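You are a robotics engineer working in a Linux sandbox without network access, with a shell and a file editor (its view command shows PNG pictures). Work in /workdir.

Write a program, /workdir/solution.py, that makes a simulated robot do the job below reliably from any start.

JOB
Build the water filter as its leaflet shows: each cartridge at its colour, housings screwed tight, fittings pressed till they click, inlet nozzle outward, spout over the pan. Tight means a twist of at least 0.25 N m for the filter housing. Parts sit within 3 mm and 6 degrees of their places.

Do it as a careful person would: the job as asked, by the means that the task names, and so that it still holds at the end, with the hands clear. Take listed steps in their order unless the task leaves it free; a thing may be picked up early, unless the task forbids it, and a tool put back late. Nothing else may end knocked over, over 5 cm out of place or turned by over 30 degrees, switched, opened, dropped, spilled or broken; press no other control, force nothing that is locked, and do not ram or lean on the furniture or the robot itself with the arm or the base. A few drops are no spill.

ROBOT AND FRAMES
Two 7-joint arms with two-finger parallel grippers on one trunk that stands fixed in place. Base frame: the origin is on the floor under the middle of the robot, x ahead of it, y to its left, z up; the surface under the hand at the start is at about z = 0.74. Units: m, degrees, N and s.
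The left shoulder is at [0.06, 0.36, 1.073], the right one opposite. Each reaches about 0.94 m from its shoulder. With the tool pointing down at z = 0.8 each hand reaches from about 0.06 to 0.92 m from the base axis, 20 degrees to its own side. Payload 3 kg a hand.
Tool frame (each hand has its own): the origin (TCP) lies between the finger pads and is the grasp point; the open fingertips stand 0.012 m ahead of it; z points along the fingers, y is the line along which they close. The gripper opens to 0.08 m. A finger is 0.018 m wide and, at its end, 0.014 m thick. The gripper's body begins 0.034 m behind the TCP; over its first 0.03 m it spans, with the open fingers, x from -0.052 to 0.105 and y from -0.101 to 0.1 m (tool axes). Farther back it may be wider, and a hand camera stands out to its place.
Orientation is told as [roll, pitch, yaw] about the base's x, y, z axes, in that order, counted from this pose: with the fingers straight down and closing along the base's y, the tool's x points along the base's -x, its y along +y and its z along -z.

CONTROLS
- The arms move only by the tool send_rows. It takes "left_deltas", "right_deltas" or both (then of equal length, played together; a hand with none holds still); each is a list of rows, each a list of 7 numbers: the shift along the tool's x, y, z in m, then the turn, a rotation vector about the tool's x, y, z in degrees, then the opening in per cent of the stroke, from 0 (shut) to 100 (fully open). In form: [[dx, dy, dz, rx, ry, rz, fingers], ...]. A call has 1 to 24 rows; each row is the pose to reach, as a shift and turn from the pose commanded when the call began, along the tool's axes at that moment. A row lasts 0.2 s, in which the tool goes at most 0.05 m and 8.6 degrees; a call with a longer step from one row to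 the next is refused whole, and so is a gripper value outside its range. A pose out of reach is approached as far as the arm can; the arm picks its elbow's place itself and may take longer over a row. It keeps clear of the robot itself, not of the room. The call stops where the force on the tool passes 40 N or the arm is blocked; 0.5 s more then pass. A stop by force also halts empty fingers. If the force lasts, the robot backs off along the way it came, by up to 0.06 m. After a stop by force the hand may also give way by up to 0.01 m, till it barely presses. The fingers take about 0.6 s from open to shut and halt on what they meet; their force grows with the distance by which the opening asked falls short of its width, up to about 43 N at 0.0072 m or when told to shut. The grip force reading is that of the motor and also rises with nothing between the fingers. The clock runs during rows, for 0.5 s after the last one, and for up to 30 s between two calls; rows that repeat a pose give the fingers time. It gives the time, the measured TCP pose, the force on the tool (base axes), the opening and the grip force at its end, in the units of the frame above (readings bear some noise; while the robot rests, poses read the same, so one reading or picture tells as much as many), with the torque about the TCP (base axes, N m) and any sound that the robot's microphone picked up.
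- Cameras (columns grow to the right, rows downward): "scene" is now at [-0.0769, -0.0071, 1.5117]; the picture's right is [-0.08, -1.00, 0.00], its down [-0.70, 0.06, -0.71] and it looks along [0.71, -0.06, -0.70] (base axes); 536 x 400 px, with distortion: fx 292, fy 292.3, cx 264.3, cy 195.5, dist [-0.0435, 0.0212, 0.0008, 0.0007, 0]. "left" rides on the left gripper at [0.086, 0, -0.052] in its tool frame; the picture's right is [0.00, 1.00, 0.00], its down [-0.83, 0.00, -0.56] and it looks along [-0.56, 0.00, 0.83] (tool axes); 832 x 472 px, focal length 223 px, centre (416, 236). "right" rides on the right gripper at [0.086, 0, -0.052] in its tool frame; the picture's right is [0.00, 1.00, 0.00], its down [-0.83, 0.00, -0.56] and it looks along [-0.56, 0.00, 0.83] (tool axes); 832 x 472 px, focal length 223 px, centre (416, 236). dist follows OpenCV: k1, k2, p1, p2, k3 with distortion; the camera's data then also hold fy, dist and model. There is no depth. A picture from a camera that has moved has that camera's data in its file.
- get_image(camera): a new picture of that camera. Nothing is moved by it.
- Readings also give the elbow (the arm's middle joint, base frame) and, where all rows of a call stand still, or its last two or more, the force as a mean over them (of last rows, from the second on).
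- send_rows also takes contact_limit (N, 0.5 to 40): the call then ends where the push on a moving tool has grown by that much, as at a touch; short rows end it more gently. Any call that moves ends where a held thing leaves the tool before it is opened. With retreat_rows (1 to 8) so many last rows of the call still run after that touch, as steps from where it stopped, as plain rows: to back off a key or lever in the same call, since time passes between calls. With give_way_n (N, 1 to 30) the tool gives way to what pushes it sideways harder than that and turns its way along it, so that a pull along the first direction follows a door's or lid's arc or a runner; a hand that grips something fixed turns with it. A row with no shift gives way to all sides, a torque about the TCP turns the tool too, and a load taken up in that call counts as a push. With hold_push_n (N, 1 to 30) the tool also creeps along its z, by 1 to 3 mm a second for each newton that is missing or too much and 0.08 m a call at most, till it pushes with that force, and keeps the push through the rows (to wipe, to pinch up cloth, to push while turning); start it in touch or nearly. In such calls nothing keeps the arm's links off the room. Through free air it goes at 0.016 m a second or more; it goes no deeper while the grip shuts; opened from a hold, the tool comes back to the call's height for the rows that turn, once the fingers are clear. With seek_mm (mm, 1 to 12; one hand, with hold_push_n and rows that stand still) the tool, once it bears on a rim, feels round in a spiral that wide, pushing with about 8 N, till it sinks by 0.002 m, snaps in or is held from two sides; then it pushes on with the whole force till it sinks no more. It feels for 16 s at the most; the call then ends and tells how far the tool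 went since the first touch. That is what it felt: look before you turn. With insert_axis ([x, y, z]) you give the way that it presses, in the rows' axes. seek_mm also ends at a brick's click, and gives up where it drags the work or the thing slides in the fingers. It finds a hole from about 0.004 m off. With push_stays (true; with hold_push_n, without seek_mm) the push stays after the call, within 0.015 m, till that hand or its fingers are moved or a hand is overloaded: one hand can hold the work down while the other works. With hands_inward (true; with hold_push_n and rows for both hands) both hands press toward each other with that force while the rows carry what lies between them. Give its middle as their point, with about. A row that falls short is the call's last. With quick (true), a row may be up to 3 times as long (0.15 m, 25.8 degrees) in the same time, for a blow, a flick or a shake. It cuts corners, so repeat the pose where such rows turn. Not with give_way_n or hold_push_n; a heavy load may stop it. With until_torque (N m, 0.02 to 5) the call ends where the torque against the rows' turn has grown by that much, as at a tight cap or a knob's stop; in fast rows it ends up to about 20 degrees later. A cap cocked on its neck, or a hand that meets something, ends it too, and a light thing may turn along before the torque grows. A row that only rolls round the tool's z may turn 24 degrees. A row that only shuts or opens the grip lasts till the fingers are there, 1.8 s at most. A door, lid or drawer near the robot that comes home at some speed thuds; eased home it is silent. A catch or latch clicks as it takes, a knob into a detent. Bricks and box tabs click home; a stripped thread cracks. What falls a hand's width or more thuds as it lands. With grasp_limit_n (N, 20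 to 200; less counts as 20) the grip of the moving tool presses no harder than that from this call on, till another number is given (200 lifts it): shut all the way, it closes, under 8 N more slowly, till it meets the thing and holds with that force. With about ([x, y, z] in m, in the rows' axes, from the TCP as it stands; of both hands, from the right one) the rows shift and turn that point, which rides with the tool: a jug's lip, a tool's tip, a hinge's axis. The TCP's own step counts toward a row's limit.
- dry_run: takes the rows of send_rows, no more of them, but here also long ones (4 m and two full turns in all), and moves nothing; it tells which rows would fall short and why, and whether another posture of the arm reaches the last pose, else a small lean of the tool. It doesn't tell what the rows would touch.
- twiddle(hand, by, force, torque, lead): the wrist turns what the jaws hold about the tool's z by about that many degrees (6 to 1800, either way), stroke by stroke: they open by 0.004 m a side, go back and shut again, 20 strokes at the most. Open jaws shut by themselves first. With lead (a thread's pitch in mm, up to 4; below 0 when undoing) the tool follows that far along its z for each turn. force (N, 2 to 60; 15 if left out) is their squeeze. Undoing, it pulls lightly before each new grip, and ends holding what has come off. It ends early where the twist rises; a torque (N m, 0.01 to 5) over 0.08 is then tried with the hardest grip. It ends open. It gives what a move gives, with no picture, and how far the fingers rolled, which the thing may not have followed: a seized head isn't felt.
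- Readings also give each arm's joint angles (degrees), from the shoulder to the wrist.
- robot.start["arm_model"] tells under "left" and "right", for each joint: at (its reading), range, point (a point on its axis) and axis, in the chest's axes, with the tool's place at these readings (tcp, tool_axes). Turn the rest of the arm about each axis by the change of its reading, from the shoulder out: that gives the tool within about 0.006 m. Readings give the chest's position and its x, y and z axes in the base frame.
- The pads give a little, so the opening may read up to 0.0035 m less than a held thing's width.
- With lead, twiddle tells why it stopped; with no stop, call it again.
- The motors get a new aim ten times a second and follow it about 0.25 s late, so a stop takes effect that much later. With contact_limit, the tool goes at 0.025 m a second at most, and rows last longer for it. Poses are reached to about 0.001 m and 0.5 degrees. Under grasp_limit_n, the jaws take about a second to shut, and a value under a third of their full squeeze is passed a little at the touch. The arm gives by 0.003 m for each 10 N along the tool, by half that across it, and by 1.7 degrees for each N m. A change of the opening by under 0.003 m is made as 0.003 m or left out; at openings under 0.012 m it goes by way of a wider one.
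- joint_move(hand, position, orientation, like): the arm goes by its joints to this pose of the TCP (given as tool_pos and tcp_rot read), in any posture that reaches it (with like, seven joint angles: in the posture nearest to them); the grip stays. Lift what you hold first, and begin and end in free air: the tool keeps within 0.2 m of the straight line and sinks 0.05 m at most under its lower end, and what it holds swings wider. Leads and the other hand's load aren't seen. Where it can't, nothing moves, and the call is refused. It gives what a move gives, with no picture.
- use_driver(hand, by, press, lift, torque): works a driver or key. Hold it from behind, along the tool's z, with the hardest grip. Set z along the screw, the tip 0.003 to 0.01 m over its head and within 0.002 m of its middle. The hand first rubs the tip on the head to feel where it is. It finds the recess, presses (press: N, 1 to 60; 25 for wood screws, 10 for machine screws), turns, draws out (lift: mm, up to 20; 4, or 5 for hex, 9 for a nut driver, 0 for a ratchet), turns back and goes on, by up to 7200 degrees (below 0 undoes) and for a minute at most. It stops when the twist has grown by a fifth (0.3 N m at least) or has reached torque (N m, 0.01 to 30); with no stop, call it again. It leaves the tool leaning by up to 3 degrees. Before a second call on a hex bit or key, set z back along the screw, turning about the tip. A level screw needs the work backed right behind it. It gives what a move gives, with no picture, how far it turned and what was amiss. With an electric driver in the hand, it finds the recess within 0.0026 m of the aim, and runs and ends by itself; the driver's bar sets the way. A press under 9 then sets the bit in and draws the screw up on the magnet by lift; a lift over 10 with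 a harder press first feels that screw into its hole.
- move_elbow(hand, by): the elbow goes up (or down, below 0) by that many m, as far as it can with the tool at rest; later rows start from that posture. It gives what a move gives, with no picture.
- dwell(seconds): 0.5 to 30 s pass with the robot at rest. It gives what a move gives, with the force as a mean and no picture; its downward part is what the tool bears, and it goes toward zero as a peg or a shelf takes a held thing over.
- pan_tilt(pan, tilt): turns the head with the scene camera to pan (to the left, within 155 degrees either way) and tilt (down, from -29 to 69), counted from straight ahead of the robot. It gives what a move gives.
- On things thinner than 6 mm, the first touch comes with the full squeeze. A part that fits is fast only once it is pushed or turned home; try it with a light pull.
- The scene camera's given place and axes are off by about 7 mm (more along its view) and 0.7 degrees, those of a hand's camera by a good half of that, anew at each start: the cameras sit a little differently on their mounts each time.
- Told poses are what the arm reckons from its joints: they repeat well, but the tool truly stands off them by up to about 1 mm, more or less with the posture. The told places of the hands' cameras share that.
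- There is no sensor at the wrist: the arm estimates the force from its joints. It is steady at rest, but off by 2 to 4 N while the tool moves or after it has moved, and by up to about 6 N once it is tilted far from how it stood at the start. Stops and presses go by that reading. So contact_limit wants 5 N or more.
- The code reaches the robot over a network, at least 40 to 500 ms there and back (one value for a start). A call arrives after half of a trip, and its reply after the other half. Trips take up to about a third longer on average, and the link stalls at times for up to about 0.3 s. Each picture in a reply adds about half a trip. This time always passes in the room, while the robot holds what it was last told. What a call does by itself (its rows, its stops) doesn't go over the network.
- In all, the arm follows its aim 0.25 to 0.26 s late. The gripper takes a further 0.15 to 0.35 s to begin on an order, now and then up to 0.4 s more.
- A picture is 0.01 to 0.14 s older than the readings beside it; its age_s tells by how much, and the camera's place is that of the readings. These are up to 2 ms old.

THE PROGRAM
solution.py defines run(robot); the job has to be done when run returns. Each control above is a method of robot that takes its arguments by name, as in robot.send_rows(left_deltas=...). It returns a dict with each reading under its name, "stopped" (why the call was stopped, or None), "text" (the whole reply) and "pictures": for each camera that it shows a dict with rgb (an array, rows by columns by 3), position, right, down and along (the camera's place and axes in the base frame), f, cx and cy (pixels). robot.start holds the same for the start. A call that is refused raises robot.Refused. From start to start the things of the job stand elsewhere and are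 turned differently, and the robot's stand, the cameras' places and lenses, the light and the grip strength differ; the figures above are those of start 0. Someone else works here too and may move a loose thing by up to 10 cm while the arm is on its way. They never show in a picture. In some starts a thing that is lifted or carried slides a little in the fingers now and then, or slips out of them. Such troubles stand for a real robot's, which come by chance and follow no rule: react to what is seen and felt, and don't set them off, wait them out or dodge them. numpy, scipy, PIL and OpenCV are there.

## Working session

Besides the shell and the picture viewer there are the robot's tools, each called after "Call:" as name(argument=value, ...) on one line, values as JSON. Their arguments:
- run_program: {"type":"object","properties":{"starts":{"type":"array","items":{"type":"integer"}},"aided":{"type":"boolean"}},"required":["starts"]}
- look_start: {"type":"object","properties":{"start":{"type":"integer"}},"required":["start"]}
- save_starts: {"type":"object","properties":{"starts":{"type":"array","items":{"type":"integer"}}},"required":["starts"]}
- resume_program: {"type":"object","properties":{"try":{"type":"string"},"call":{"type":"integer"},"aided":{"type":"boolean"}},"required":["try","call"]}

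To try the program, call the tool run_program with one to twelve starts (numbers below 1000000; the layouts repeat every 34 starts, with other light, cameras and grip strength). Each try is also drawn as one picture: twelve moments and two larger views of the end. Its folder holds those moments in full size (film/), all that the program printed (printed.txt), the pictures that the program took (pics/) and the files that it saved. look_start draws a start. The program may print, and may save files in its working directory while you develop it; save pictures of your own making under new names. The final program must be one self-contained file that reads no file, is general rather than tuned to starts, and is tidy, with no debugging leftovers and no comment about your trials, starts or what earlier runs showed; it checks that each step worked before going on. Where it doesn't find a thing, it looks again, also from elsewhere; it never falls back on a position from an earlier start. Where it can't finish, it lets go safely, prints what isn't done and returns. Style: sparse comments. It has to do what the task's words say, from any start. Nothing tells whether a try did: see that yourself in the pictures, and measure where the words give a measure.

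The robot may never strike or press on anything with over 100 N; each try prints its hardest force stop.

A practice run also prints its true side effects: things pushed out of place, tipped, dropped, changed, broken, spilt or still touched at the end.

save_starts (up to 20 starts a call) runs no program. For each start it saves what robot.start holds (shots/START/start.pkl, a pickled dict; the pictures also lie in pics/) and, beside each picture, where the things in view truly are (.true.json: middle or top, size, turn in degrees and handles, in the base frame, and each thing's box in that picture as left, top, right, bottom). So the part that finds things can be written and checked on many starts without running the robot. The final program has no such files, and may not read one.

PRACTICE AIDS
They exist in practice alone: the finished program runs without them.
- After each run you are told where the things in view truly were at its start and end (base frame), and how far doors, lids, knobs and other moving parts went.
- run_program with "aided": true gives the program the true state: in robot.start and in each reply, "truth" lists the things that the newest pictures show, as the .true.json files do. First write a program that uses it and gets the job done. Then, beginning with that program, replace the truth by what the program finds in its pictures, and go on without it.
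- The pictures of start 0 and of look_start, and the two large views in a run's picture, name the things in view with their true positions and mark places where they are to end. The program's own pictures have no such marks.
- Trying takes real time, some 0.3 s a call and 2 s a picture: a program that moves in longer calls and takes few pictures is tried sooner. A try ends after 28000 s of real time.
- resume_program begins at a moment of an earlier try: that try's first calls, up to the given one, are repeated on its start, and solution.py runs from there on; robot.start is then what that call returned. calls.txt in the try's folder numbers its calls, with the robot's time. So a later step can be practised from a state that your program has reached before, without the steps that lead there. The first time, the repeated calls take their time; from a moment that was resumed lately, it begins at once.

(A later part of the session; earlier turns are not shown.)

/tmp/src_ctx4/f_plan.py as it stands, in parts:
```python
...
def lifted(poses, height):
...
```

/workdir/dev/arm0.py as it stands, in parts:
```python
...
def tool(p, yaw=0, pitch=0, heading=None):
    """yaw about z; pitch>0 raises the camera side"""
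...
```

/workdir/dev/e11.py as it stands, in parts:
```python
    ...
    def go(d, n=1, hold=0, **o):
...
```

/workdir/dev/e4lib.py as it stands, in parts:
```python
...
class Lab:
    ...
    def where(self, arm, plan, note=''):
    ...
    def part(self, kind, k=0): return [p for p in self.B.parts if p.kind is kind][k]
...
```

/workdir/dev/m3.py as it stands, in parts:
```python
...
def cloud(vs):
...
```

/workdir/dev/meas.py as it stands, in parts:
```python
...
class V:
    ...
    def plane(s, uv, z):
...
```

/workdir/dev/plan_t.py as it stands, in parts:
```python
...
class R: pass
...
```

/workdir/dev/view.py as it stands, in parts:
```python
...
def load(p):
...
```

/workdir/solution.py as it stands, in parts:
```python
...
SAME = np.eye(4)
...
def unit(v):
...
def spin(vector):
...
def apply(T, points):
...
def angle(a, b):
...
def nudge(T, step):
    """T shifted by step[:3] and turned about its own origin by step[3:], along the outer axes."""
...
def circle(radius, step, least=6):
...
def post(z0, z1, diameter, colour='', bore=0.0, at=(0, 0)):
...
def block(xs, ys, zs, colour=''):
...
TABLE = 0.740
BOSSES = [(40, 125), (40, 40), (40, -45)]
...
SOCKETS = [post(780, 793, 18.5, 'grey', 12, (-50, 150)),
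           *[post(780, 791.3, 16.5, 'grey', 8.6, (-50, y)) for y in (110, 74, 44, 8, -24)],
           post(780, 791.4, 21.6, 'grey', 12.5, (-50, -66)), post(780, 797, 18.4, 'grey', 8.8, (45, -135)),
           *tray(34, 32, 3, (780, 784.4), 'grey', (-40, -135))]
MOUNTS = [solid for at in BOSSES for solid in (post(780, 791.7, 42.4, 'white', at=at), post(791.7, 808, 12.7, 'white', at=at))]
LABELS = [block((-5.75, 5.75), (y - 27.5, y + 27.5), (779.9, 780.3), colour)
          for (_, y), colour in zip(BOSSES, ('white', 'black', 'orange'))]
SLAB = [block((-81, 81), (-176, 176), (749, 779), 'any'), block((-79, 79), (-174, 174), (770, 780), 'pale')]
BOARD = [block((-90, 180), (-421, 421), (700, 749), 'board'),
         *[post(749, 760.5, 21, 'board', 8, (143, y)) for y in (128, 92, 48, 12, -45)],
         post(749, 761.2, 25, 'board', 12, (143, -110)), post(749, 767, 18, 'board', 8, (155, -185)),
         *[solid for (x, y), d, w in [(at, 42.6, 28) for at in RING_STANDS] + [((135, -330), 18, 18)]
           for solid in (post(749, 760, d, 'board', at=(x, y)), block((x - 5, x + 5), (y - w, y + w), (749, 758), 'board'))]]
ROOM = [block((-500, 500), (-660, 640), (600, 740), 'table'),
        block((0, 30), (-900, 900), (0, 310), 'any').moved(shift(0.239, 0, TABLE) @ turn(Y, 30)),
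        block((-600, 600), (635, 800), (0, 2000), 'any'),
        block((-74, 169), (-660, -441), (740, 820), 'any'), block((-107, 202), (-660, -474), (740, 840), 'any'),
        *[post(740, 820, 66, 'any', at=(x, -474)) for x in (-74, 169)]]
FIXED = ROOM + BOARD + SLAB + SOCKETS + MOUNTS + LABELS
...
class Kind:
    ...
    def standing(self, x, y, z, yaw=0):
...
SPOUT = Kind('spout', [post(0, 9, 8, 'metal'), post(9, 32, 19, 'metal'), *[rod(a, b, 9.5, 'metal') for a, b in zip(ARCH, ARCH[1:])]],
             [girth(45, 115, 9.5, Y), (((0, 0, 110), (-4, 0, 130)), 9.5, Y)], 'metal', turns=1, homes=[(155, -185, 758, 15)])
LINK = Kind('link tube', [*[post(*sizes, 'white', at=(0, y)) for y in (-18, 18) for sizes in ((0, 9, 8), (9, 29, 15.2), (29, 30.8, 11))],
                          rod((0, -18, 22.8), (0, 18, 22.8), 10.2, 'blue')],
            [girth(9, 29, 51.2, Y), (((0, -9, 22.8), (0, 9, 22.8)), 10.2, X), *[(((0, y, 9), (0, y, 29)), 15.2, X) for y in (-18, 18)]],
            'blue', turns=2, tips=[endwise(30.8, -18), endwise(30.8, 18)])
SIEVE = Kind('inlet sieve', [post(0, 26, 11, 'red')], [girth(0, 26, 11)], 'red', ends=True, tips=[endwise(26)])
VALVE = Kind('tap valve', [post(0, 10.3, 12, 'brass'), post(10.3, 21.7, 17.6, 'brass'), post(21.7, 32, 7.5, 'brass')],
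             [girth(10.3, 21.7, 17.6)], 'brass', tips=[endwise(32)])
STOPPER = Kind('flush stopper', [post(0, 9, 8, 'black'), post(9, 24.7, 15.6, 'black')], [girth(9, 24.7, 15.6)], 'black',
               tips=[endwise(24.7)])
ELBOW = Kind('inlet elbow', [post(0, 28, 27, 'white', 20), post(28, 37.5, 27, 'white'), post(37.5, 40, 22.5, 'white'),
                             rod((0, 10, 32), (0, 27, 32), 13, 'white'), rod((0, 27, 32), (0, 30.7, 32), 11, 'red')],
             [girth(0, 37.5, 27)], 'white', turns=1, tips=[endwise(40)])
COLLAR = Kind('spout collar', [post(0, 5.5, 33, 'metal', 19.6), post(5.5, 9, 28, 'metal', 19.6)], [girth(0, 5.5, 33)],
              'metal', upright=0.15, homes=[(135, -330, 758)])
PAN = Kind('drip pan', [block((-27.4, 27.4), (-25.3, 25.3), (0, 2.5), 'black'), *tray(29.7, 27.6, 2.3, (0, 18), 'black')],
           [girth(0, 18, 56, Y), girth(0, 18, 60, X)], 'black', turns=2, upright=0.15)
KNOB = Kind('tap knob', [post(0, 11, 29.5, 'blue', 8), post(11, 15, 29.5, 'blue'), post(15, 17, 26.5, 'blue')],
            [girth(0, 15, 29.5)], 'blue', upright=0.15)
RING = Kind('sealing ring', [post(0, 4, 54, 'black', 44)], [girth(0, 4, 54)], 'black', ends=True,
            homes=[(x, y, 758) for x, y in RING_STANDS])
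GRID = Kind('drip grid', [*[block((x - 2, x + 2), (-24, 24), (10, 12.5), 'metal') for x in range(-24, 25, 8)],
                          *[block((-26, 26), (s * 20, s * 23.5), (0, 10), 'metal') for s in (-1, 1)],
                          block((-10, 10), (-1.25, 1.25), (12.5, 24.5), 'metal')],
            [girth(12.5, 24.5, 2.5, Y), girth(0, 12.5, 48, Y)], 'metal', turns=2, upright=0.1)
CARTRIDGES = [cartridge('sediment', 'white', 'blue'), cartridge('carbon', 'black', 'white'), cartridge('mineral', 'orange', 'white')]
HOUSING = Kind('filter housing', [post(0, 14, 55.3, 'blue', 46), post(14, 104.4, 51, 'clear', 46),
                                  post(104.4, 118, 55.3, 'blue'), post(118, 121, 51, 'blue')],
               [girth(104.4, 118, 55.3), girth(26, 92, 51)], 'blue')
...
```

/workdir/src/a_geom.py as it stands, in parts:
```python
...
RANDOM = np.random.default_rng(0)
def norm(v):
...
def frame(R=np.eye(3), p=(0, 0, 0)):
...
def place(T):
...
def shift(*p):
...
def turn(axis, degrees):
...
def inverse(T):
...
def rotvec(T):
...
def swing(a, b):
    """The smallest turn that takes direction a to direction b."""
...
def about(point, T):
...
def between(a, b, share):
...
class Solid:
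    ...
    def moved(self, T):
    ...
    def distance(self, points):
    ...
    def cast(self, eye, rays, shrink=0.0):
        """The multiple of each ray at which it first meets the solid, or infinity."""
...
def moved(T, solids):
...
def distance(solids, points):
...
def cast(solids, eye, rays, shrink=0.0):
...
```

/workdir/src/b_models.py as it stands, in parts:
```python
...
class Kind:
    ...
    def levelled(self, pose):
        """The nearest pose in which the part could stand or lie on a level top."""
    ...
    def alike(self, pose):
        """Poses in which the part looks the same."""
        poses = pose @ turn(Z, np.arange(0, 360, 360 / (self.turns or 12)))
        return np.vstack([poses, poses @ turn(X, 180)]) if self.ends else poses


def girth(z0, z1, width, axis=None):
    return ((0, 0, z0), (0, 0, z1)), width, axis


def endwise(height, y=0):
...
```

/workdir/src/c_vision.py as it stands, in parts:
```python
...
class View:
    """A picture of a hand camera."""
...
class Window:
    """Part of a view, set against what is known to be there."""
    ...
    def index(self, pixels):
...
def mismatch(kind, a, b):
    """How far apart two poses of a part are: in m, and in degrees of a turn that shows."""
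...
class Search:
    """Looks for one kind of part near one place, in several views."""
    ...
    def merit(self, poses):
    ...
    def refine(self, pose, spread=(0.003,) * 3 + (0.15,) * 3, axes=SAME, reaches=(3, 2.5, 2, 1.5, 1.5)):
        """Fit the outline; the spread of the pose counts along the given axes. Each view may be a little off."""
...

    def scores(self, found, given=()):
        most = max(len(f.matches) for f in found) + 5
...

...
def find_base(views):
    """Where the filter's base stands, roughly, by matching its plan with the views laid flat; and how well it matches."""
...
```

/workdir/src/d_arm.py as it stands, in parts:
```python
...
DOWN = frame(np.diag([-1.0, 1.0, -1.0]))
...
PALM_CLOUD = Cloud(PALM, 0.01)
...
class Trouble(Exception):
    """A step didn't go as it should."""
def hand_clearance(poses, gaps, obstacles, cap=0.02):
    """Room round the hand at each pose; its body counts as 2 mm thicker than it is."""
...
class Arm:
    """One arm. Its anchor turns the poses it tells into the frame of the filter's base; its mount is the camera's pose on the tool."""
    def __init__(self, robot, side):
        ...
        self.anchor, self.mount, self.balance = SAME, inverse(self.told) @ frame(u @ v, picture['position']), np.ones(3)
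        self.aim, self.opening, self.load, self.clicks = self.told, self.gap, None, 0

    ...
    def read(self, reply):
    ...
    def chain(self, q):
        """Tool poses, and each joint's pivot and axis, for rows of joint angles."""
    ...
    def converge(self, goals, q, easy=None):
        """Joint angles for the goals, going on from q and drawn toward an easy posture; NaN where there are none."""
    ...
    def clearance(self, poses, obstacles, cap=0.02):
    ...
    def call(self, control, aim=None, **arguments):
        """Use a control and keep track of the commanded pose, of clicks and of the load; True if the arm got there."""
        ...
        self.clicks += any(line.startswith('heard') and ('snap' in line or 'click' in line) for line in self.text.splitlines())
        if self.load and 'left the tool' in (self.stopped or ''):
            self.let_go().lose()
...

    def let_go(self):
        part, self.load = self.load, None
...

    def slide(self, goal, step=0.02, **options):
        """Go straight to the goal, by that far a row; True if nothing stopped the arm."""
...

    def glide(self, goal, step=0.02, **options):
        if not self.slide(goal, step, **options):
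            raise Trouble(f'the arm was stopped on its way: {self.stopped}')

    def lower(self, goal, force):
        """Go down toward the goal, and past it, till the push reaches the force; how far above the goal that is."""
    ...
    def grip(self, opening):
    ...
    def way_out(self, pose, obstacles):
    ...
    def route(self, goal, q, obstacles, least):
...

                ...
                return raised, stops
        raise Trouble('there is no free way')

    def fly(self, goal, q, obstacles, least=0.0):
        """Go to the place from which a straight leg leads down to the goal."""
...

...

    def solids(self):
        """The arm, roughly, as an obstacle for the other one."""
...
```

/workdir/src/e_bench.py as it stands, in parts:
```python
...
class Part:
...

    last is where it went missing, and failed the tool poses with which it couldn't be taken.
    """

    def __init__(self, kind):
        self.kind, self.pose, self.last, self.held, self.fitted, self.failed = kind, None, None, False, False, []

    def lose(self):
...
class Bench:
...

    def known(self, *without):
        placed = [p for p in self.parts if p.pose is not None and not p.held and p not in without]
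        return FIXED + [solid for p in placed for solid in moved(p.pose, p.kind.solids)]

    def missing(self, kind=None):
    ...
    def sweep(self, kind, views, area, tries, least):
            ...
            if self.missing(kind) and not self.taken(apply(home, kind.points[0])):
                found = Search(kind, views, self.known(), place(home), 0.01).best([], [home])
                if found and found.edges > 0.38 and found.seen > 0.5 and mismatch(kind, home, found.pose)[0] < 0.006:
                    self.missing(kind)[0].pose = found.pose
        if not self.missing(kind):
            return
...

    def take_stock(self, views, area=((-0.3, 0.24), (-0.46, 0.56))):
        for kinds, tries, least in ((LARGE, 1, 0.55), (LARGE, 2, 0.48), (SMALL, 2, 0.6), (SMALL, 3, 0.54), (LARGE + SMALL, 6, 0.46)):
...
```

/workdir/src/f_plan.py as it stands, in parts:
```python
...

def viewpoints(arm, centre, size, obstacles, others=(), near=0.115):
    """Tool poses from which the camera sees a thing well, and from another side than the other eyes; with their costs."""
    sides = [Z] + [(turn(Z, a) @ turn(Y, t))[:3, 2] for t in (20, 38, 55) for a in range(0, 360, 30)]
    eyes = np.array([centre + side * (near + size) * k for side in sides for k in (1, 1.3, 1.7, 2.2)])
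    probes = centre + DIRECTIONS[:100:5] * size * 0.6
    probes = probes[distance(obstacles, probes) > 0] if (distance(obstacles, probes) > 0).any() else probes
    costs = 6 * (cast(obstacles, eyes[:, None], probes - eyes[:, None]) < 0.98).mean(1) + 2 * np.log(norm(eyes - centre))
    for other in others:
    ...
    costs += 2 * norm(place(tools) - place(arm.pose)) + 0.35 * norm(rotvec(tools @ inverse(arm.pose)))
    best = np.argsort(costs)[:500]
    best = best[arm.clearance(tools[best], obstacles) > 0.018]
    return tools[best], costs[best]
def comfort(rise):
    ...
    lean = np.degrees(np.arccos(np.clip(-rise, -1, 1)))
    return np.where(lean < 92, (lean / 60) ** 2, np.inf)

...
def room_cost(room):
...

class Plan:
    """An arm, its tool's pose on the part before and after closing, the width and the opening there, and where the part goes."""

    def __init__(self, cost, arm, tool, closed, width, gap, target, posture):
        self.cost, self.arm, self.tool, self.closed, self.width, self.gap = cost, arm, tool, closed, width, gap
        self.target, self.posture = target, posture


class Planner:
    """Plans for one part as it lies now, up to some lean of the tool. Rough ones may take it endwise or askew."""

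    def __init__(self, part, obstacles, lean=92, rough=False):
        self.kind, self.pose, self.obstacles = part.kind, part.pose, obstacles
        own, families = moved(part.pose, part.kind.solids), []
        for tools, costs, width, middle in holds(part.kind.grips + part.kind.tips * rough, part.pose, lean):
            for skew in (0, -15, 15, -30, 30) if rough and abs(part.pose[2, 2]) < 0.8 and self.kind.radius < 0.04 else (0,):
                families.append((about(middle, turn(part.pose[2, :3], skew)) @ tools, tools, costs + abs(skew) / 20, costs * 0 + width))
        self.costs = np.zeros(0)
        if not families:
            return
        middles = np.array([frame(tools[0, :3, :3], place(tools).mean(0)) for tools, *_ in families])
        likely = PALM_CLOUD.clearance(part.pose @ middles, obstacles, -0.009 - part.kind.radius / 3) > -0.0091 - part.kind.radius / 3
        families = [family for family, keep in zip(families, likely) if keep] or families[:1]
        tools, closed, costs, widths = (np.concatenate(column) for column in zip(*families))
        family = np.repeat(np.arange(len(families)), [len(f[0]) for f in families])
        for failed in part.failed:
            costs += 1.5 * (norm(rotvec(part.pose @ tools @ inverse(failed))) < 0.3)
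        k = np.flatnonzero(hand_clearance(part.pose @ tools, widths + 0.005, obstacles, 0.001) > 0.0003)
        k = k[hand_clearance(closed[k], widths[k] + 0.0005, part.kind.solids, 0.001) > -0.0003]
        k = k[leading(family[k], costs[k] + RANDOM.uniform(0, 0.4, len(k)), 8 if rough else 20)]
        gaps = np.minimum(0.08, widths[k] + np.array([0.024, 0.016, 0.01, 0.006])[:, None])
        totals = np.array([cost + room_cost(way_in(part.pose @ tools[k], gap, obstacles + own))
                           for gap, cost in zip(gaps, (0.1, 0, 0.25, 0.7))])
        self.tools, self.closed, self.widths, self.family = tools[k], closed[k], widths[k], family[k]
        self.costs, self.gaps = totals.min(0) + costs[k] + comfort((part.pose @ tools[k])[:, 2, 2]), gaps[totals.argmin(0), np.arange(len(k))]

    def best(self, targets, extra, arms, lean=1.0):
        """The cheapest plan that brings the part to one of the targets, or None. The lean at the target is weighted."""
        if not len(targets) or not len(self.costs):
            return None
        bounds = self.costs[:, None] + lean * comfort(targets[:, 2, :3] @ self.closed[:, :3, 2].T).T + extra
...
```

```bash
cd /workdir; cp -r src /tmp/src_ctx5; python - <<'E'
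import re
def sub(f,a,b):
    s=open(f).read(); assert s.count(a)==1,(f,a,s.count(a)); open(f,'w').write(s.replace(a,b))

sub('src/b_models.py','''        return np.vstack([poses, poses @ turn(X, 180)]) if self.ends else poses
''','''        return np.vstack([poses, poses @ turn(X, 180)]) if self.ends else poses

    def nearest(self, pose, other):
        """The pose that looks like the first and is turned least from the other."""
        pose = min(self.alike(pose), key=lambda T: norm(rotvec(T @ inverse(other))))
        return pose if self.turns else frame((swing(other[:3, 2], pose[:3, 2]) @ other)[:3, :3], place(pose))
''')

f='src/d_arm.py'
sub(f,'''    def glide(self, goal, step=0.02, **options):
        if not self.slide(goal, step, **options):
            raise Trouble(f'the arm was stopped on its way: {self.stopped}')
''','''    def glide(self, goal, obstacles):
        """Go straight to the goal: briskly in free air, and feeling for a touch where room is short."""
        poses = between(self.pose, goal, np.linspace(0, 1, int(norm(place(goal) - place(self.pose)) / 0.004) + 2))
        tight = ndimage.maximum_filter1d(self.clearance(poses, obstacles, 0.006) < 0.005, 3)[1:]
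        for k in np.flatnonzero(np.r_[tight[1:] != tight[:-1], True]):
            if not self.slide(poses[k + 1], **({'step': 0.003, 'contact_limit': 9} if tight[k] else {})):
                raise Trouble(f'the arm was stopped on its way: {self.stopped}')
''')
s=open(f).read()
a=s.index('    def fly(self'); b=s.index('    def solids(self)')
s=s[:a]+'''    def rise(self, obstacles, height=0.93):
        way, ceiling = self.way_out(self.pose, obstacles)
        if min(height, ceiling) > self.pose[2, 3] + 0.002:
            self.glide(shift(way * (min(height, ceiling) - self.pose[2, 3])) @ self.pose, obstacles)

    def fly(self, goal, q, obstacles, least=0.0):
        """Go to the place from which a straight leg leads down to the goal; False if there is no way."""
        raised, stops = self.route(goal, q, obstacles, least)
        if raised is None:
            return False
        if norm(place(raised[0]) - place(self.pose)) > 0.002:
            self.glide(raised[0], obstacles)
        path = [p for a, b in zip(stops, stops[1:]) if abs(b - a).max() > 0.02
                for p in np.linspace(a, b, int(abs(b - a).max() / 1.2) + 2)[1:]] or stops[-1:]
        for pose, like in zip([*self.chain(np.array(path))[0][:-1], raised[1]], path):
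            told = inverse(self.anchor) @ pose
            orientation = Rotation.from_matrix((told @ DOWN)[:3, :3]).as_euler('xyz', degrees=True)
            if not self.call('joint_move', told, hand=self.side, position=place(told).tolist(),
                             orientation=orientation.tolist(), like=np.degrees(like).tolist()):
                raise Trouble(f'the arm was stopped on its way: {self.stopped}')
        return True

    def reach(self, goals, costs, obstacles, height=0.0):
        """Go to that height above the cheapest of the goals that the arm can get to; which one that is."""
        order = np.argsort(costs)[:min(80, np.isfinite(costs).sum())]
        if len(order):
            q, strain = self.postures(goals[order], obstacles)
            q = self.converge(lifted(goals[order], height), q)
            totals = np.nan_to_num(costs[order] + 0.5 * strain + 0.1 * abs(q - self.q).max(1), nan=np.inf, posinf=np.inf)
            for k in np.argsort(totals)[:min(4, np.isfinite(totals).sum())]:
                goal = lifted(goals[order[k]], height)
                if self.fly(goal, q[k], obstacles):
                    if norm(place(goal) - place(self.pose)) > 0.002:
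                        self.glide(goal, obstacles)
                    return order[k]
        raise Trouble('the place is out of reach')

'''+s[b:]
s=s.replace("        raise Trouble('there is no free way')\n","        return None, None\n")
open(f,'w').write(s)

f='src/f_plan.py'
sub(f,'''def viewpoints(arm, centre, size, obstacles, others=(), near=0.115):
    """Tool poses from which the camera sees a thing well, and from another side than the other eyes; with their costs."""''',
'''def viewpoints(arm, centre, size, screens, obstacles, others):
    """Tool poses from which the camera sees a thing past the screens, and from another side than the other eyes; with costs."""''')
sub(f,"side * (near + size) * k","side * (0.115 + size) * k")
sub(f,'''    probes = probes[distance(obstacles, probes) > 0] if (distance(obstacles, probes) > 0).any() else probes
    costs = 6 * (cast(obstacles, eyes''','''    probes = probes[distance(screens, probes) > 0] if (distance(screens, probes) > 0).any() else probes
    costs = 6 * (cast(screens, eyes''')
sub(f,"    best = np.argsort(costs)[:500]\n","    best = np.argsort(costs)[:1200]\n")
sub(f,"    return np.where(lean < 92, (lean / 60) ** 2, np.inf)","    return np.where(lean < 100, (lean / 60) ** 2 + np.maximum(lean - 90, 0), np.inf)")
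s=open(f).read()
a=s.index('class Plan:')
s=s[:a]+'''class Plan:
    """How to move a part: the tool's pose on it before and after closing, the width and the opening there, and where it may go."""

    def __init__(self, cost, part, arm, posture, tool, closed, width, gap, goals):
        self.cost, self.part, self.arm, self.posture = cost, part, arm, posture
        self.tool, self.closed, self.width, self.gap, self.goals = tool, closed, width, gap, goals


class Planner:
    """Plans for one part as it lies now, up to some lean of the tool. Rough ones may take it endwise or askew."""

    def __init__(self, part, obstacles, arms, lean=92, rough=False):
        self.part, self.obstacles, self.arms, self.costs = part, obstacles, arms, np.zeros(0)
        kind, pose, families = part.kind, part.pose, []
        for tools, costs, width, middle in holds(kind.grips + kind.tips * rough, pose, lean):
            for skew in (0, -15, 15, -30, 30) if rough and abs(pose[2, 2]) < 0.8 and kind.radius < 0.04 else (0,):
                families.append((about(middle, turn(pose[2, :3], skew)) @ tools, tools, costs + abs(skew) / 20, costs * 0 + width))
        if not families:
            return
        middles, slack = np.array([frame(tools[0, :3, :3], place(tools).mean(0)) for tools, *_ in families]), 0.009 + kind.radius / 3
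        likely = PALM_CLOUD.clearance(pose @ middles, obstacles, 1e-4 - slack) > -slack
        families = [family for family, keep in zip(families, likely) if keep] or families[:1]
        tools, closed, costs, widths = (np.concatenate(column) for column in zip(*families))
        family = np.repeat(np.arange(len(families)), [len(f[0]) for f in families])
        for failed in part.failed:
            costs += 1.5 * (norm(rotvec(pose @ tools @ inverse(failed))) < 0.3)
        k = np.flatnonzero(hand_clearance(pose @ tools, widths + 0.005, obstacles, 0.001) > 0.0003)
        k = k[hand_clearance(closed[k], widths[k] + 0.0005, kind.solids, 0.001) > -0.0003]
        k = k[leading(family[k], costs[k] + RANDOM.uniform(0, 0.4, len(k)), 8 if rough else 20)]
        gaps = np.minimum(0.08, widths[k] + np.array([0.024, 0.016, 0.01, 0.006])[:, None])
        totals = np.array([cost + room_cost(way_in(pose @ tools[k], gap, obstacles + moved(pose, kind.solids)))
                           for gap, cost in zip(gaps, (0.1, 0, 0.25, 0.7))])
        self.tools, self.closed, self.widths, self.family = tools[k], closed[k], widths[k], family[k]
        self.costs, self.gaps = totals.min(0) + costs[k] + comfort((pose @ tools[k])[:, 2, 2]), gaps[totals.argmin(0), np.arange(len(k))]
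        first, strains = leading(self.family, self.costs, 1), np.full(len(families), np.inf)
        if len(first):
            strains[self.family[first]] = np.min([arm.postures(pose @ self.tools[first], obstacles)[1] for arm in arms], 0)
        self.strains = strains[self.family]

    def best(self, targets, extra, lean=1.0):
        """The cheapest plan that brings the part to one of the targets, or None. The lean at the target is weighted."""
        if not len(targets) or not len(self.costs):
            return None
        bounds = self.costs[:, None] + lean * comfort(targets[:, 2, :3] @ self.closed[:, :3, 2].T).T + extra
        hopes = bounds + 0.5 * self.strains[:, None] + RANDOM.uniform(0, 0.3, bounds.shape)
        order = np.argsort(hopes, None)[:np.isfinite(hopes).sum()]
        plans, tried = [], set()
        for first in range(0, min(len(order), 20000), 1000):
            k, t = np.unravel_index(order[first:first + 1000], bounds.shape)
            if plans and min(plan.cost for plan in plans) < hopes[k, t].min() + 1.5:
                break
            room = way_in(targets[t] @ self.closed[k], np.minimum(0.08, self.widths[k] + 0.007), self.obstacles)
            costs, pairs = bounds[k, t] + room_cost(room), self.family[k] * len(targets) + t
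            best = sorted((n for n in leading(pairs, costs, 1) if pairs[n] not in tried), key=(costs + 0.5 * self.strains[k]).__getitem__)[:60]
            tried.update(pairs[best])
            plans += self.reachable(costs[best], k[best], targets[t[best]], (targets, extra)) if best else []
        return min(plans, key=lambda plan: plan.cost, default=None)

    def reachable(self, costs, chosen, targets, goals):
        plans = []
        ends = np.stack([self.part.pose @ self.tools[chosen], targets @ self.closed[chosen]], 1).reshape(-1, 4, 4)
        for arm in self.arms:
            q, strain = arm.postures(ends, self.obstacles)
            above = arm.converge(lifted(ends, 0.04), q).reshape(-1, 2, 7)
            totals = costs + 0.5 * strain.reshape(-1, 2).sum(1) + 0.15 * np.ptp(above, axis=1).max(1)
            plans += [Plan(total, self.part, arm, postures[0], self.tools[k], self.closed[k], self.widths[k], self.gaps[k], goals)
                      for total, k, postures in zip(totals, chosen, above) if np.isfinite(total)]
        return plans
'''
open(f,'w').write(s)
E
export OMP_NUM_THREADS=1 OPENBLAS_NUM_THREADS=1; cat > /tmp/t5.py <<'E'
import sys; sys.path.insert(0,'/workdir/dev')
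from plan_t import *
for s in range(20):
    r=R(); r.start=pickle.load(open(f'/workdir/shots/{s}/start.pkl','rb')); arms=[Arm(r,x) for x in ('left','right')]
    b,m=find_base([View(a,r.start['pictures'][a.side]) for a in arms]); print(s,(place(b)*1e3).round(),np.degrees(rotvec(b))[2].round(),round(m,2),end=' | ')
for s in (0,1,2,3,4,5,8,10,14,15): print([round(pickle.load(open(f'/workdir/dev/cache/cal{s}{c}.pkl','rb'))[3],2) for c in 'LR'],end='')
E
python /tmp/t5.py
```

```text
0 [ 672. -100.    0.] 0.0 0.83 | 1 [626.  -8.   0.] 0.0 0.82 | 2 [622.  -4.   0.] 0.0 0.82 | 3 [622.  -2.   0.] 0.0 0.8 | 4 [626.  46.   0.] 0.0 0.81 | 5 [626. -52.   0.] 0.0 0.8 | 6 [ 676. -104.    0.] 0.0 0.84 | 7 [626.  94.   0.] 0.0 0.78 | 8 [626. -60.   0.] 0.0 0.83 | 9 [630.  -6.   0.] 0.0 0.7 | 10 [622. -54.   0.] 0.0 0.84 | 11 [626.  40.   0.] 0.0 0.81 | 12 [622.  -6.   0.] 0.0 0.79 | 13 [616.  -6.   0.] 0.0 0.72 | 14 [626. -58.   0.] 0.0 0.83 | 15 [624. 138.   0.] 0.0 0.79 | 16 [628. -60.   0.] 0.0 0.74 | 17 [622. 148.   0.] 0.0 0.75 | 18 [624.  96.   0.] 0.0 0.83 | 19 [672.  -4.   0.] 0.0 0.82 | [np.float64(0.63), np.float64(0.7)][np.float64(0.67), np.float64(0.71)][np.float64(0.71), np.float64(0.58)][np.float64(0.7), np.float64(0.71)][np.float64(0.64), np.float64(0.73)][np.float64(0.73), np.float64(0.64)][np.float64(0.69), np.float64(0.71)][np.float64(0.68), np.float64(0.67)][np.float64(0.71), np.float64(0.7)][np.float64(0.71), np.float64(0.72)]
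```

```bash
cd /workdir; python - <<'E'
def sub(f,a,b):
    s=open(f).read(); assert s.count(a)==1,(f,a,s.count(a)); open(f,'w').write(s.replace(a,b))
f='src/d_arm.py'
sub(f,'''        order = np.argsort(costs)[:min(80, np.isfinite(costs).sum())]
        if len(order):
''','''        ranked = np.argsort(costs)[:min(480, np.isfinite(costs).sum())]
        for order in (ranked[k:k + 60] for k in range(0, len(ranked), 60)):
''')
sub(f,"[:min(4, np.isfinite(totals).sum())]","[:min(3, np.isfinite(totals).sum())]")
sub(f,'''        if self.load and 'left the tool' in (self.stopped or ''):''','''        if self.load and ('left the tool' in (self.stopped or '') or self.gap < self.width / 2):''')
sub(f,"self.aim, self.opening, self.load, self.clicks = self.told, self.gap, None, 0","self.aim, self.opening, self.load, self.width, self.clicks = self.told, self.gap, None, 0.0, 0")
sub(f,'''    def let_go(self):''','''    def hold(self, part, pose):
        self.load, self.width, part.pose, part.held = part, self.gap, pose, True

    def let_go(self):''')

f='src/c_vision.py'
sub(f,'''    def scores(self, found, given=()):''','''    def rested(self, found):
        """The fit with the part set down on its stand or on what is under it, if that looks about as good."""
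        pose = self.kind.levelled(found.pose)
        level = mismatch(self.kind, pose, found.pose)[1] < 5
        pose = pose if level else found.pose
        drop = cast(self.supports, apply(pose, self.kind.cloud.points) + Z * 0.004, -Z).min() - 0.004
        for home in self.kind.homes:
            if level and norm(place(pose) - place(home)) < 0.02 * (self.kind.turns or 0.25):
                drop = pose[2, 3] - home[2, 3]
        if abs(drop) > 0.0035:
            return found
        other = self.refine(lifted(pose, -drop), (0.003, 0.003, 2e-5, *[3e-4 if level else 0.02] * 2, 0.1), reaches=(2.5, 2, 1.5))
        return other if other.edges > found.edges - 0.12 else found

    def scores(self, found, given=()):''')

f='src/e_bench.py'
sub(f,'''    last is where it went missing, and failed the tool poses with which it couldn't be taken.
''','''    last is where it went missing, failed the tool poses with which it couldn't be taken, pushes how often it was pressed
    or screwed in its seat, and fast whether that took.
''')
sub(f,'''        self.kind, self.pose, self.last, self.held, self.fitted, self.failed = kind, None, None, False, False, []
''','''        self.kind, self.pose, self.last, self.failed, self.pushes = kind, None, None, [], 0
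        self.held = self.fast = self.fitted = False

    def solids(self):
        return moved(self.pose, self.kind.solids)
''')
sub(f,'''    def known(self, *without):
        placed = [p for p in self.parts if p.pose is not None and not p.held and p not in without]
        return FIXED + [solid for p in placed for solid in moved(p.pose, p.kind.solids)]
''','''    def placed(self, *without):
        return [p for p in self.parts if p.pose is not None and not p.held and p not in without]

    def loose(self, *without):
        return [p for p in self.placed(*without) if not p.fitted]

    def known(self, *without):
        return FIXED + [solid for p in self.placed(*without) for solid in p.solids()]

    def unsure(self):
        """Where the tall parts that are missing may be."""
        solids = moved(SPOUT.homes[0], SPOUT.solids) if self.missing(SPOUT) else []
        for last in (p.last for p in self.missing() if p.kind in LARGE):
            anywhere = block((-380, 240), (-440, 640), (740, 875), 'any')
            solids.append(anywhere if last is None else post(740, 875, 300, 'any', at=place(last)[:2] * 1e3))
        return solids
''')
sub(f,'''                found = Search(kind, views, self.known(), place(home), 0.01).best([], [home])
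                if found and found.edges > 0.38 and found.seen > 0.5 and mismatch(kind, home, found.pose)[0] < 0.006:
                    self.missing(kind)[0].pose = found.pose''','''                search = Search(kind, views, self.known(), place(home), 0.01)
                found = search.best([], [home])
                if found and found.edges > 0.38 and found.seen > 0.5 and mismatch(kind, home, found.pose)[0] < 0.006:
                    self.missing(kind)[0].pose = search.rested(found).pose''')
sub(f,'''                    self.missing(kind)[0].pose = found.pose
                else:''','''                    self.missing(kind)[0].pose = search.rested(found).pose
                else:''')
sub(f,'''    def take_stock(self, views, area=((-0.3, 0.24), (-0.46, 0.56))):''','''    def take_stock(self, views, area=((-0.36, 0.24), (-0.56, 0.6))):''')
E
cat > src/g_eyes.py <<'E'


# Looking about with both arms. A survey pose is the tool's place in mm, its yaw and its pitch.

SURVEY = {'left': [(-44, 51, 935, 0, 9), (23, 126, 969, -60, 0), (50, 301, 958, 0, 14), (128, 294, 939, -170, 34), (128, 81, 909, 180, 34)],
          'right': [(-64, -52, 935, 0, 9), (-17, -147, 970, 60, 0), (-58, -281, 923, 0, 19), (118, -325, 950, 170, 34), (148, -122, 960, 180, 35)]}
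OUTSKIRTS = {'left': [(0, 470, 930, 0, 25), (-200, 400, 930, 30, 30), (-210, 200, 920, 0, 30), (-150, 30, 920, -60, 30)],
             'right': [(-170, -480, 930, 0, 25), (-200, -330, 930, -30, 30), (-210, -170, 920, 0, 30), (-150, -30, 920, 60, 30)]}


class Lookout:
    """Keeps track of the bench. One arm works at a time while the other is parked."""

    def __init__(self, robot):
        self.arms, self.bench = [Arm(robot, side) for side in ('left', 'right')], Bench()
        self.arm = self.arms[1]

    def obstacles(self, *without):
        return self.bench.known(*without) + [solid for arm in self.arms if arm is not self.arm for solid in arm.solids()]

    def park(self):
        rests = self.arm.anchor @ shift(np.array([0.3, 0.36 * self.arm.sign, 1.15]) + np.outer((0, 0.05, 0.1), X)) @ DOWN
        self.arm.rise(self.obstacles())
        self.arm.reach(rests, np.arange(3), self.obstacles() + self.bench.unsure())

    def use(self, arm):
        if arm is not self.arm:
            self.park()
            self.arm = arm
        return arm

    def handy(self, point):
        return min(self.arms, key=lambda arm: max(0.76, norm(apply(arm.anchor, arm.pivots[0]) - point)) + 0.01 * (arm is not self.arm))

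    def tour(self, arm, stops):
        views = []
        self.use(arm).rise(self.obstacles())
        arm.grip(0.08)
        for *at, yaw, pitch in stops[arm.side]:
            obstacles = self.obstacles() + self.bench.unsure()
            tools = lifted(shift(np.array(at) / 1e3) @ turn(Z, yaw) @ turn(Y, pitch) @ DOWN, np.arange(4) * 0.025)
            try:
                arm.reach(tools, np.where(arm.clearance(tools, obstacles) > 0.012, np.arange(4), np.inf), obstacles)
                views.append(arm.look())
            except Trouble:
                arm.rise(self.obstacles())
        return views

    def begin(self, robot):
        """Find the base, calibrate both cameras on it and take stock."""
        base, match = find_base([View(arm, robot.start['pictures'][arm.side]) for arm in self.arms])
        for back in (0.1, -0.05) if match < 0.6 else ():
            for arm in self.arms:
                arm.slide(shift(0.55 - back, 0.22 * arm.sign, 1.1) @ DOWN)
            base, match = max(find_base([arm.look() for arm in self.arms]), (base, match), key=lambda found: found[1])
        if match < 0.4:
            raise Trouble("the filter's base isn't to be seen")
        for arm in self.arms:
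            arm.anchor = inverse(base)
        views = []
        for arm in self.arms:
            for _ in range(3):
                own = self.tour(arm, SURVEY)
                if len(own) > 2 and calibrate(arm, own) > 0.5:
                    break
            views += own
        self.bench.take_stock(views)
        if self.bench.missing():
            self.bench.take_stock(views + [view for arm in self.arms[::-1] for view in self.tour(arm, OUTSKIRTS)])

    def observe(self, centre, size, count, views=(), *without):
        """Views of a place from several sides, beginning with the given ones."""
        arm, views = self.use(self.handy(centre)), list(views)
        obstacles = self.obstacles() + self.bench.unsure()
        while len(views) < count:
            eyes = [place(view.pose) for view in views]
            arm.reach(*viewpoints(arm, centre, size, self.bench.known(*without), obstacles, eyes), obstacles)
            views.append(arm.look())
        return views

    def register(self, views, point):
        """Set the working arm's anchor afresh by the sockets and labels. If the base has slid, the other arm's follows."""
        cover = self.bench.known()[len(FIXED):] + SLAB + MOUNTS
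        if self.arm.load:
            cover += moved(self.arm.pose, self.arm.load.solids())
        pairs = [(Window(view, cover, np.array([0, 0, 0.79]), 0.18), SOCKETS + LABELS) for view in views if view.arm is self.arm]
        pairs = [pair for pair in pairs if not pair[0].empty]
        if pairs:
            cameras = inverse(np.array([window.pose for window, _ in pairs]))
            slid = lambda x: shift(x[:3]) @ about(point, spin(Z * x[3]))
            x, edges = align(pairs, lambda x: cameras @ slid(x), (0.002, 0.002, 1e-6, 0.01), (5, 4, 3, 2, 1.5, 1.5))
            if edges.sum() > 40 and edges.mean() > 0.35:
                for arm in self.arms if norm(x[:2]) > 0.002 else [self.arm]:
                    arm.anchor = inverse(slid(x)) @ arm.anchor

    def locate(self, part, views, resting):
        """Fit a part afresh near where it should be; it goes missing if it isn't there."""
        search = Search(part.kind, views, self.bench.known(part), place(part.pose), 0.02)
        size = min(0.005, part.kind.radius / 4)
        starts = nudge(part.pose, RANDOM.normal(0, 1, (400, 6)) * np.repeat([size, size / part.kind.radius], 3))
        found = search.best(starts, [part.pose])
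        if not found or found.quality < 0.4:
            part.lose()
            raise Trouble(f"the {part.kind.name} isn't where it was")
        part.pose = part.kind.nearest((search.rested(found) if resting else found).pose, part.pose)

    def check(self, part, resting=False):
        """See where a part has come to be: from where the hand is, and from another side."""
        views = self.observe(place(part.pose), part.kind.radius, 2, [self.arm.look()], part)
        if not resting:
            self.register(views, place(part.pose))
        self.locate(part, views, resting)

    def audit(self, view):
        """Make sure that the tall parts are still where they were."""
        gone = []
        for part in (p for p in self.bench.loose() if p.kind in LARGE):
            search = Search(part.kind, [view], self.bench.known(part), place(part.pose), 0.01)
            found = search.refine(part.pose, reaches=(3, 2, 1.5)) if search.windows else None
            if found and found.seen > 0.6 and found.edges < 0.25 and found.fill < 0.05:
                gone.append(part)
        for part in gone:
            part.lose()
        if gone:
            raise Trouble('things have been moved')

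    def inspect(self):
        """Fit the held part in the fingers, where it may have slid or turned."""
        arm, part, view = self.arm, self.arm.load, self.arm.look()
        prior, spread = arm.pose @ part.pose, (0.001, 0.0004, 0.001, 0.025, 0.06, 0.04)
        search = Search(part.kind, [view], self.bench.known(), place(prior), 0.03, loose=False)
        steps = RANDOM.normal(0, 1, (800, 6)) * (0.005, 0.0003, 0.005, 0.03, 0.25, 0.08)
        trials = arm.pose @ shift(steps[:, :3]) @ spin(steps[:, 3:]) @ part.pose
        if search.windows:
            starts = [*lifted(prior, -0.005 * np.arange(4)), *trials[np.argsort(-search.merit(trials))[:3]]]
            found = [search.refine(start, spread, arm.pose) for start in starts]
            doubts = [0.06 * (k > 0) + 8 * norm(place(f.pose) - place(prior)) for k, f in enumerate(found)]
            best = found[np.argmax(np.array(search.scores(found)) - doubts)]
            if best.quality > 0.3:
                part.pose = inverse(arm.pose) @ best.pose
                return view
        raise Trouble(f"the {part.kind.name} isn't to be seen in the fingers")

    def search(self, part):
        """Look for a missing part: round where it was, then over the whole bench, then closely from place to place."""
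        kind, wanted = part.kind, len(self.bench.missing(part.kind))
        places = [] if part.last is None else [place(part.last)[:2]]
        places += [None, *itertools.product((0.16, 0.02), (-0.32, -0.16, 0, 0.16, 0.32))]
        for at in places:
            if at is None:
                views = [view for arm in self.arms for stops in (SURVEY, OUTSKIRTS) for view in self.tour(arm, stops)]
                self.bench.take_stock(views)
            else:
                views = self.observe(np.array([min(at[0], 0.17), at[1], 0.77]), 0.08, 3)
                for least in (0.58, 0.47):
                    self.bench.sweep(kind, views, [(middle - 0.17, middle + 0.17) for middle in at], 3, least)
            if len(self.bench.missing(kind)) < wanted:
                return
E
cat > src/h_hands.py <<'E'


# Taking parts, setting them down and fastening them.

PROBES = np.array([(0, 0), (1.2, 0), (-1.2, 0), (0, 1.1), (0, -1.1), (2.3, 0), (-2.3, 0), (1.3, 1.3), (-1.3, -1.3), (1.3, -1.3), (-1.3, 1.3)]) / 1e3
PUSHES = (20, 27, 34)


class Worker(Lookout):
    def take(self, plan):
        part, arm = plan.part, self.use(plan.arm)
        before, obstacles = part.pose, self.obstacles()
        hover = lifted(before @ plan.tool, 0.04)
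        arm.rise(obstacles)
        arm.grip(plan.gap)
        if not arm.fly(hover, plan.posture, obstacles, 0.93):
            part.failed.append(before @ plan.tool)
            raise Trouble('there is no free way')
        views = [arm.look()]
        self.audit(views[0])
        arm.glide(hover, obstacles)
        views.append(arm.look())
        self.locate(part, views, True)
        if np.any(np.array(mismatch(part.kind, before, part.pose)) > (0.008, 14)):
            self.locate(part, self.observe(place(part.pose), part.kind.radius, 4, views, part), True)
            raise Trouble(f'the {part.kind.name} lies otherwise than it seemed')
        grasp = frame((spin(Z * rotvec(part.pose @ inverse(before))[2]) @ hover)[:3, :3], place(part.pose @ plan.tool))
        self.close_on(plan, grasp)
        arm.glide(lifted(arm.pose, 0.04), self.obstacles())
        self.inspect()

    def close_on(self, plan, grasp):
        part, arm, obstacles = plan.part, plan.arm, self.obstacles()
        grasps = lifted(grasp, np.arange(5) * 0.0005)
        room = hand_clearance(grasps, plan.gap, obstacles, 0.0003)
        if room.max() < -0.0007:
            raise Trouble('there is no room for the fingers')
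        grasp = grasps[(room - 0.2 * np.arange(5) * 0.0005).argmax()]
        part.failed.append(grasp)
        arm.glide(lifted(grasp, 0.04), obstacles)
        arm.glide(lifted(grasp, 0.004), obstacles)
        if part.kind is RING:
            arm.lower(grasp, 5)
        else:
            arm.slide(grasp, 0.001, contact_limit=7)
        if abs(arm.pose[2, 3] - grasp[2, 3]) > 0.0028:
            raise Trouble('the fingers have met something')
        arm.grip(0)
        if not -0.0038 < arm.gap - plan.width < 0.002:
            arm.grip(plan.gap)
            raise Trouble(f'the fingers have missed the {part.kind.name}')
        # The pads centre and square what they hold, but leave it as it lay within their plane.
        ideal = inverse(plan.closed)
        held = ideal @ plan.tool @ inverse(arm.pose) @ part.pose
        arm.hold(part, nudge(ideal, np.r_[place(held) - place(ideal), rotvec(held @ inverse(ideal))] * (1, 0, 1, 0, 1, 0)))
        part.failed.pop()
        part.fast, part.pushes = False, 0

    def carry(self, targets, extra, height):
        """Bring the held part to that height above the best of the targets; that target."""
        arm, obstacles = self.arm, self.obstacles()
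        tools = targets @ inverse(arm.load.pose)
        room = way_in(tools, np.full(len(tools), min(0.08, arm.gap + 0.006)), obstacles)
        costs = extra + comfort(tools[:, 2, 2]) + room_cost(room + 0.001)
        return targets[arm.reach(tools, costs, obstacles, height)]

    def release(self):
        """Open as wide as there is room for, and draw back the clearest way."""
        arm, part = self.arm, self.arm.let_go()
        gaps = np.minimum(0.08, arm.gap + np.array([0.026, 0.018, 0.012, 0.008, 0.0045]))
        free = hand_clearance(np.array([arm.pose] * len(gaps)), gaps, self.obstacles(part)) > 0.001
        arm.grip(gaps[free.argmax() if free.any() and part.kind is not RING else -1])
        back = -arm.pose[:3, 2]
        legs = [shift(np.outer(np.linspace(0.004, 0.045, 10), way)) @ arm.pose for way in (Z, unit(Z + back), back)]
        arm.glide(max(legs, key=lambda leg: arm.clearance(leg, self.obstacles(), 0.003).sum())[-1], self.obstacles())
        return part

    def set_down(self, targets, extra):
        tool = self.carry(targets, extra, 0.012) @ inverse(self.arm.load.pose)
        self.arm.lower(tool, 5)
        self.check(self.release(), True)

    def enter(self, seat, target, forces):
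        """Feel for the way into the seat, round where it is seen to be; the tool's pose for the part at home there."""
        arm, height = self.arm, seat.entry
        for look in sorted({seat.entry, min(seat.entry, 0.03)}, reverse=True):
            if not arm.slide(lifted(target @ inverse(arm.load.pose), look + 0.006), 0.005, contact_limit=6):
                raise Trouble(f'the {seat.kind.name} has met something above its seat')
            self.register([self.inspect()], place(target))
            height = look
        across = unit(np.cross(arm.pose[:3, 1], Z))
        for a, b in PROBES:
            tool = shift(a * across + b * np.cross(Z, across)) @ target @ inverse(arm.load.pose)
            arm.slide(lifted(tool, height + 0.003), 0.004)
            for force in forces:
                height = arm.lower(tool, force)
                if height < seat.inside:
                    return tool
            arm.slide(lifted(arm.pose, 0.003), 0.004)
        raise Trouble(f"the {seat.kind.name} doesn't go in")

    def insert(self, seat):
        arm, part, clicks = self.arm, self.arm.load, self.arm.clicks
        target = lifted(self.carry(seat.targets(), 0, seat.entry - seat.hold + 0.008), -seat.hold)
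        straight = seat.snaps and arm.pose[2, 2] < -0.9 and part.kind is not LINK
        tool = self.enter(seat, target, (6, 12, 20) if straight else (6, 10) if seat.snaps else (5,))
        for force in PUSHES if straight else ():
            if arm.clicks == clicks:
                arm.lower(tool, force)
        self.release()
        part.fast = seat.snaps and arm.clicks > clicks
        if part.kind is RING:
            part.pose = lifted(seat.pose, 0.003)
        self.check(part)

    def come_over(self, part, point, yaws, gap):
        """Bring the tool straight above a point of a seated part; its pose at that point."""
        arm = self.use(self.handy(point))
        arm.rise(self.obstacles(), point[2] + 0.04)
        arm.grip(gap)
        tools = shift(point) @ turn(Z, yaws) @ DOWN
        costs = room_cost(way_in(tools, np.full(len(tools), gap), self.obstacles(part)) + 0.001)
        return tools[arm.reach(tools, costs, self.obstacles(), 0.035)]

    def press(self, seat, part):
        """Press a part home with the fingertips: a link on both caps, a ring on both sides of its boss."""
        yaws = np.arange(0, 360, 180 if part.kind is LINK else 30)
        tool = self.come_over(part, place(seat.pose) + Z * (part.kind.middle + 0.012), yaws, {LINK: 0.022, RING: 0.046}.get(part.kind, 0))
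        arm, clicks = self.arm, self.arm.clicks
        self.register([arm.look()], place(seat.pose))
        arm.glide(lifted(tool, part.pose[2, 3] - seat.pose[2, 3] + 0.005), self.obstacles())
        for force in PUSHES if seat.snaps else (10,):
            if arm.clicks == clicks:
                height = arm.lower(tool, force)
        part.pose, part.fast, part.pushes = lifted(seat.pose, height), arm.clicks > clicks, part.pushes + 1
        arm.slide(lifted(tool, 0.04))
        self.check(part)

    def screw(self, seat, part):
        """Turn a housing by its cap till the twist rises."""
        cap = place(part.pose) + Z * (HOUSING.middle - 0.007)
        tool = self.come_over(part, np.r_[(cap + place(seat.pose))[:2] / 2, cap[2]], np.arange(0, 360, 15), 0.072)
        arm, part.pushes = self.arm, part.pushes + 1
        if not arm.slide(tool, 0.003, contact_limit=8):
            raise Trouble('the fingers have met the housing')
        arm.call('twiddle', hand=arm.side, by=1200, force=20, torque=0.45, lead=3)
        part.fast = 'twist at the wrist rose' in arm.text
        part.pose = lifted(part.pose, max(arm.pose[2, 3] - tool[2, 3], seat.pose[2, 3] - part.pose[2, 3]))
        arm.grip(0.072)
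        arm.glide(lifted(arm.pose, 0.035), self.obstacles())
        self.check(part)
E
cat > src/i_job.py <<'E'


# The leaflet's steps, and the way through them.


class Seat:
    """Where a part belongs. Counted from there in mm, it comes in from entry, is in below inside, and is let go of at hold."""

    def __init__(self, kind, at, z, entry, inside, snaps=False, hold=0):
        self.kind, self.pose, self.snaps = kind, kind.standing(*at, z), snaps
        self.entry, self.inside, self.hold = entry / 1e3, inside / 1e3, hold / 1e3

    def targets(self):
        return self.kind.alike(lifted(self.pose, self.hold))

    def has(self, part):
        """Whether the part is in this seat, though maybe not home."""
        offset = place(part.pose) - place(self.pose)
        return norm(offset[:2]) < 0.003 + self.kind.radius / 6 and offset[2] < min(self.entry, 0.02) and \
            mismatch(self.kind, self.pose, part.pose)[1] < (5 if self.kind is ELBOW and not part.fast else 20)

    def is_home(self, part, slack):
        off, askew = mismatch(self.kind, self.pose, part.pose)
        return off < 0.0025 * slack and askew < max(2.8, np.degrees(0.0016 / self.kind.radius)) * slack


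STEPS = [[Seat(LINK, (-50, 92), 782.3, 11, 5, True), Seat(LINK, (-50, 26), 782.3, 11, 5, True), Seat(SIEVE, (-50, 150), 779.5, 16, 5)],
         [Seat(STOPPER, (-50, -24), 782.3, 11, 6, True), Seat(VALVE, (-50, -66), 781.5, 12, 7, True), Seat(ELBOW, (-50, 150), 780, 27, 8, True)],
         [Seat(COLLAR, (45, -135), 779.5, 20, 5), Seat(KNOB, (-50, -66), 803, 13.5, 7, True), Seat(PAN, (-40, -135), 779.7, 7, 2.2)],
         [*[Seat(RING, at, 779.5, 30, 30, hold=28) for at in BOSSES], Seat(GRID, (-40, -135), 782, 17.5, 4)],
         [Seat(kind, at, 791.3, 19.5, 6) for kind, at in zip(CARTRIDGES, BOSSES)],
         [Seat(HOUSING, at, 783.5, 106, 12, hold=7.5) for at in BOSSES],
         [Seat(SPOUT, (45, -135), 789.7, 10, 5.5, True)]]
PAN_FRAME = np.array([-0.04, -0.135, 0.78])
SPOTS = np.array([PAN_FRAME, *itertools.product((-0.16, -0.23), np.arange(-0.36, 0.5, 0.06), [TABLE])])


class Job(Worker):
    def resting(self, part, poses, toward):
        """Free places on a level top for a part turned like these poses, with costs. Tall parts keep to the sides."""
        kind, others = part.kind, self.bench.known(part)[len(FIXED):]
        turned = (turn(Z, np.arange(0, 360, 30))[:, None] @ frame(poses[:, :3, :3])).reshape(-1, 4, 4)
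        turned = lifted(turned, 0.0003 - apply(turned, kind.cloud.points)[..., 2].min(1))
        upright = (abs(turned[:, 2, 2]) > 0.9).all()
        costs = 2 * norm(SPOTS - place(self.where(part))) + 3 * norm(SPOTS - toward)
        costs += 3 * (kind in LARGE) * (abs(SPOTS[:, 1]) < 0.28)
        costs[0] = costs[0] if upright and kind.radius < 0.033 else np.inf
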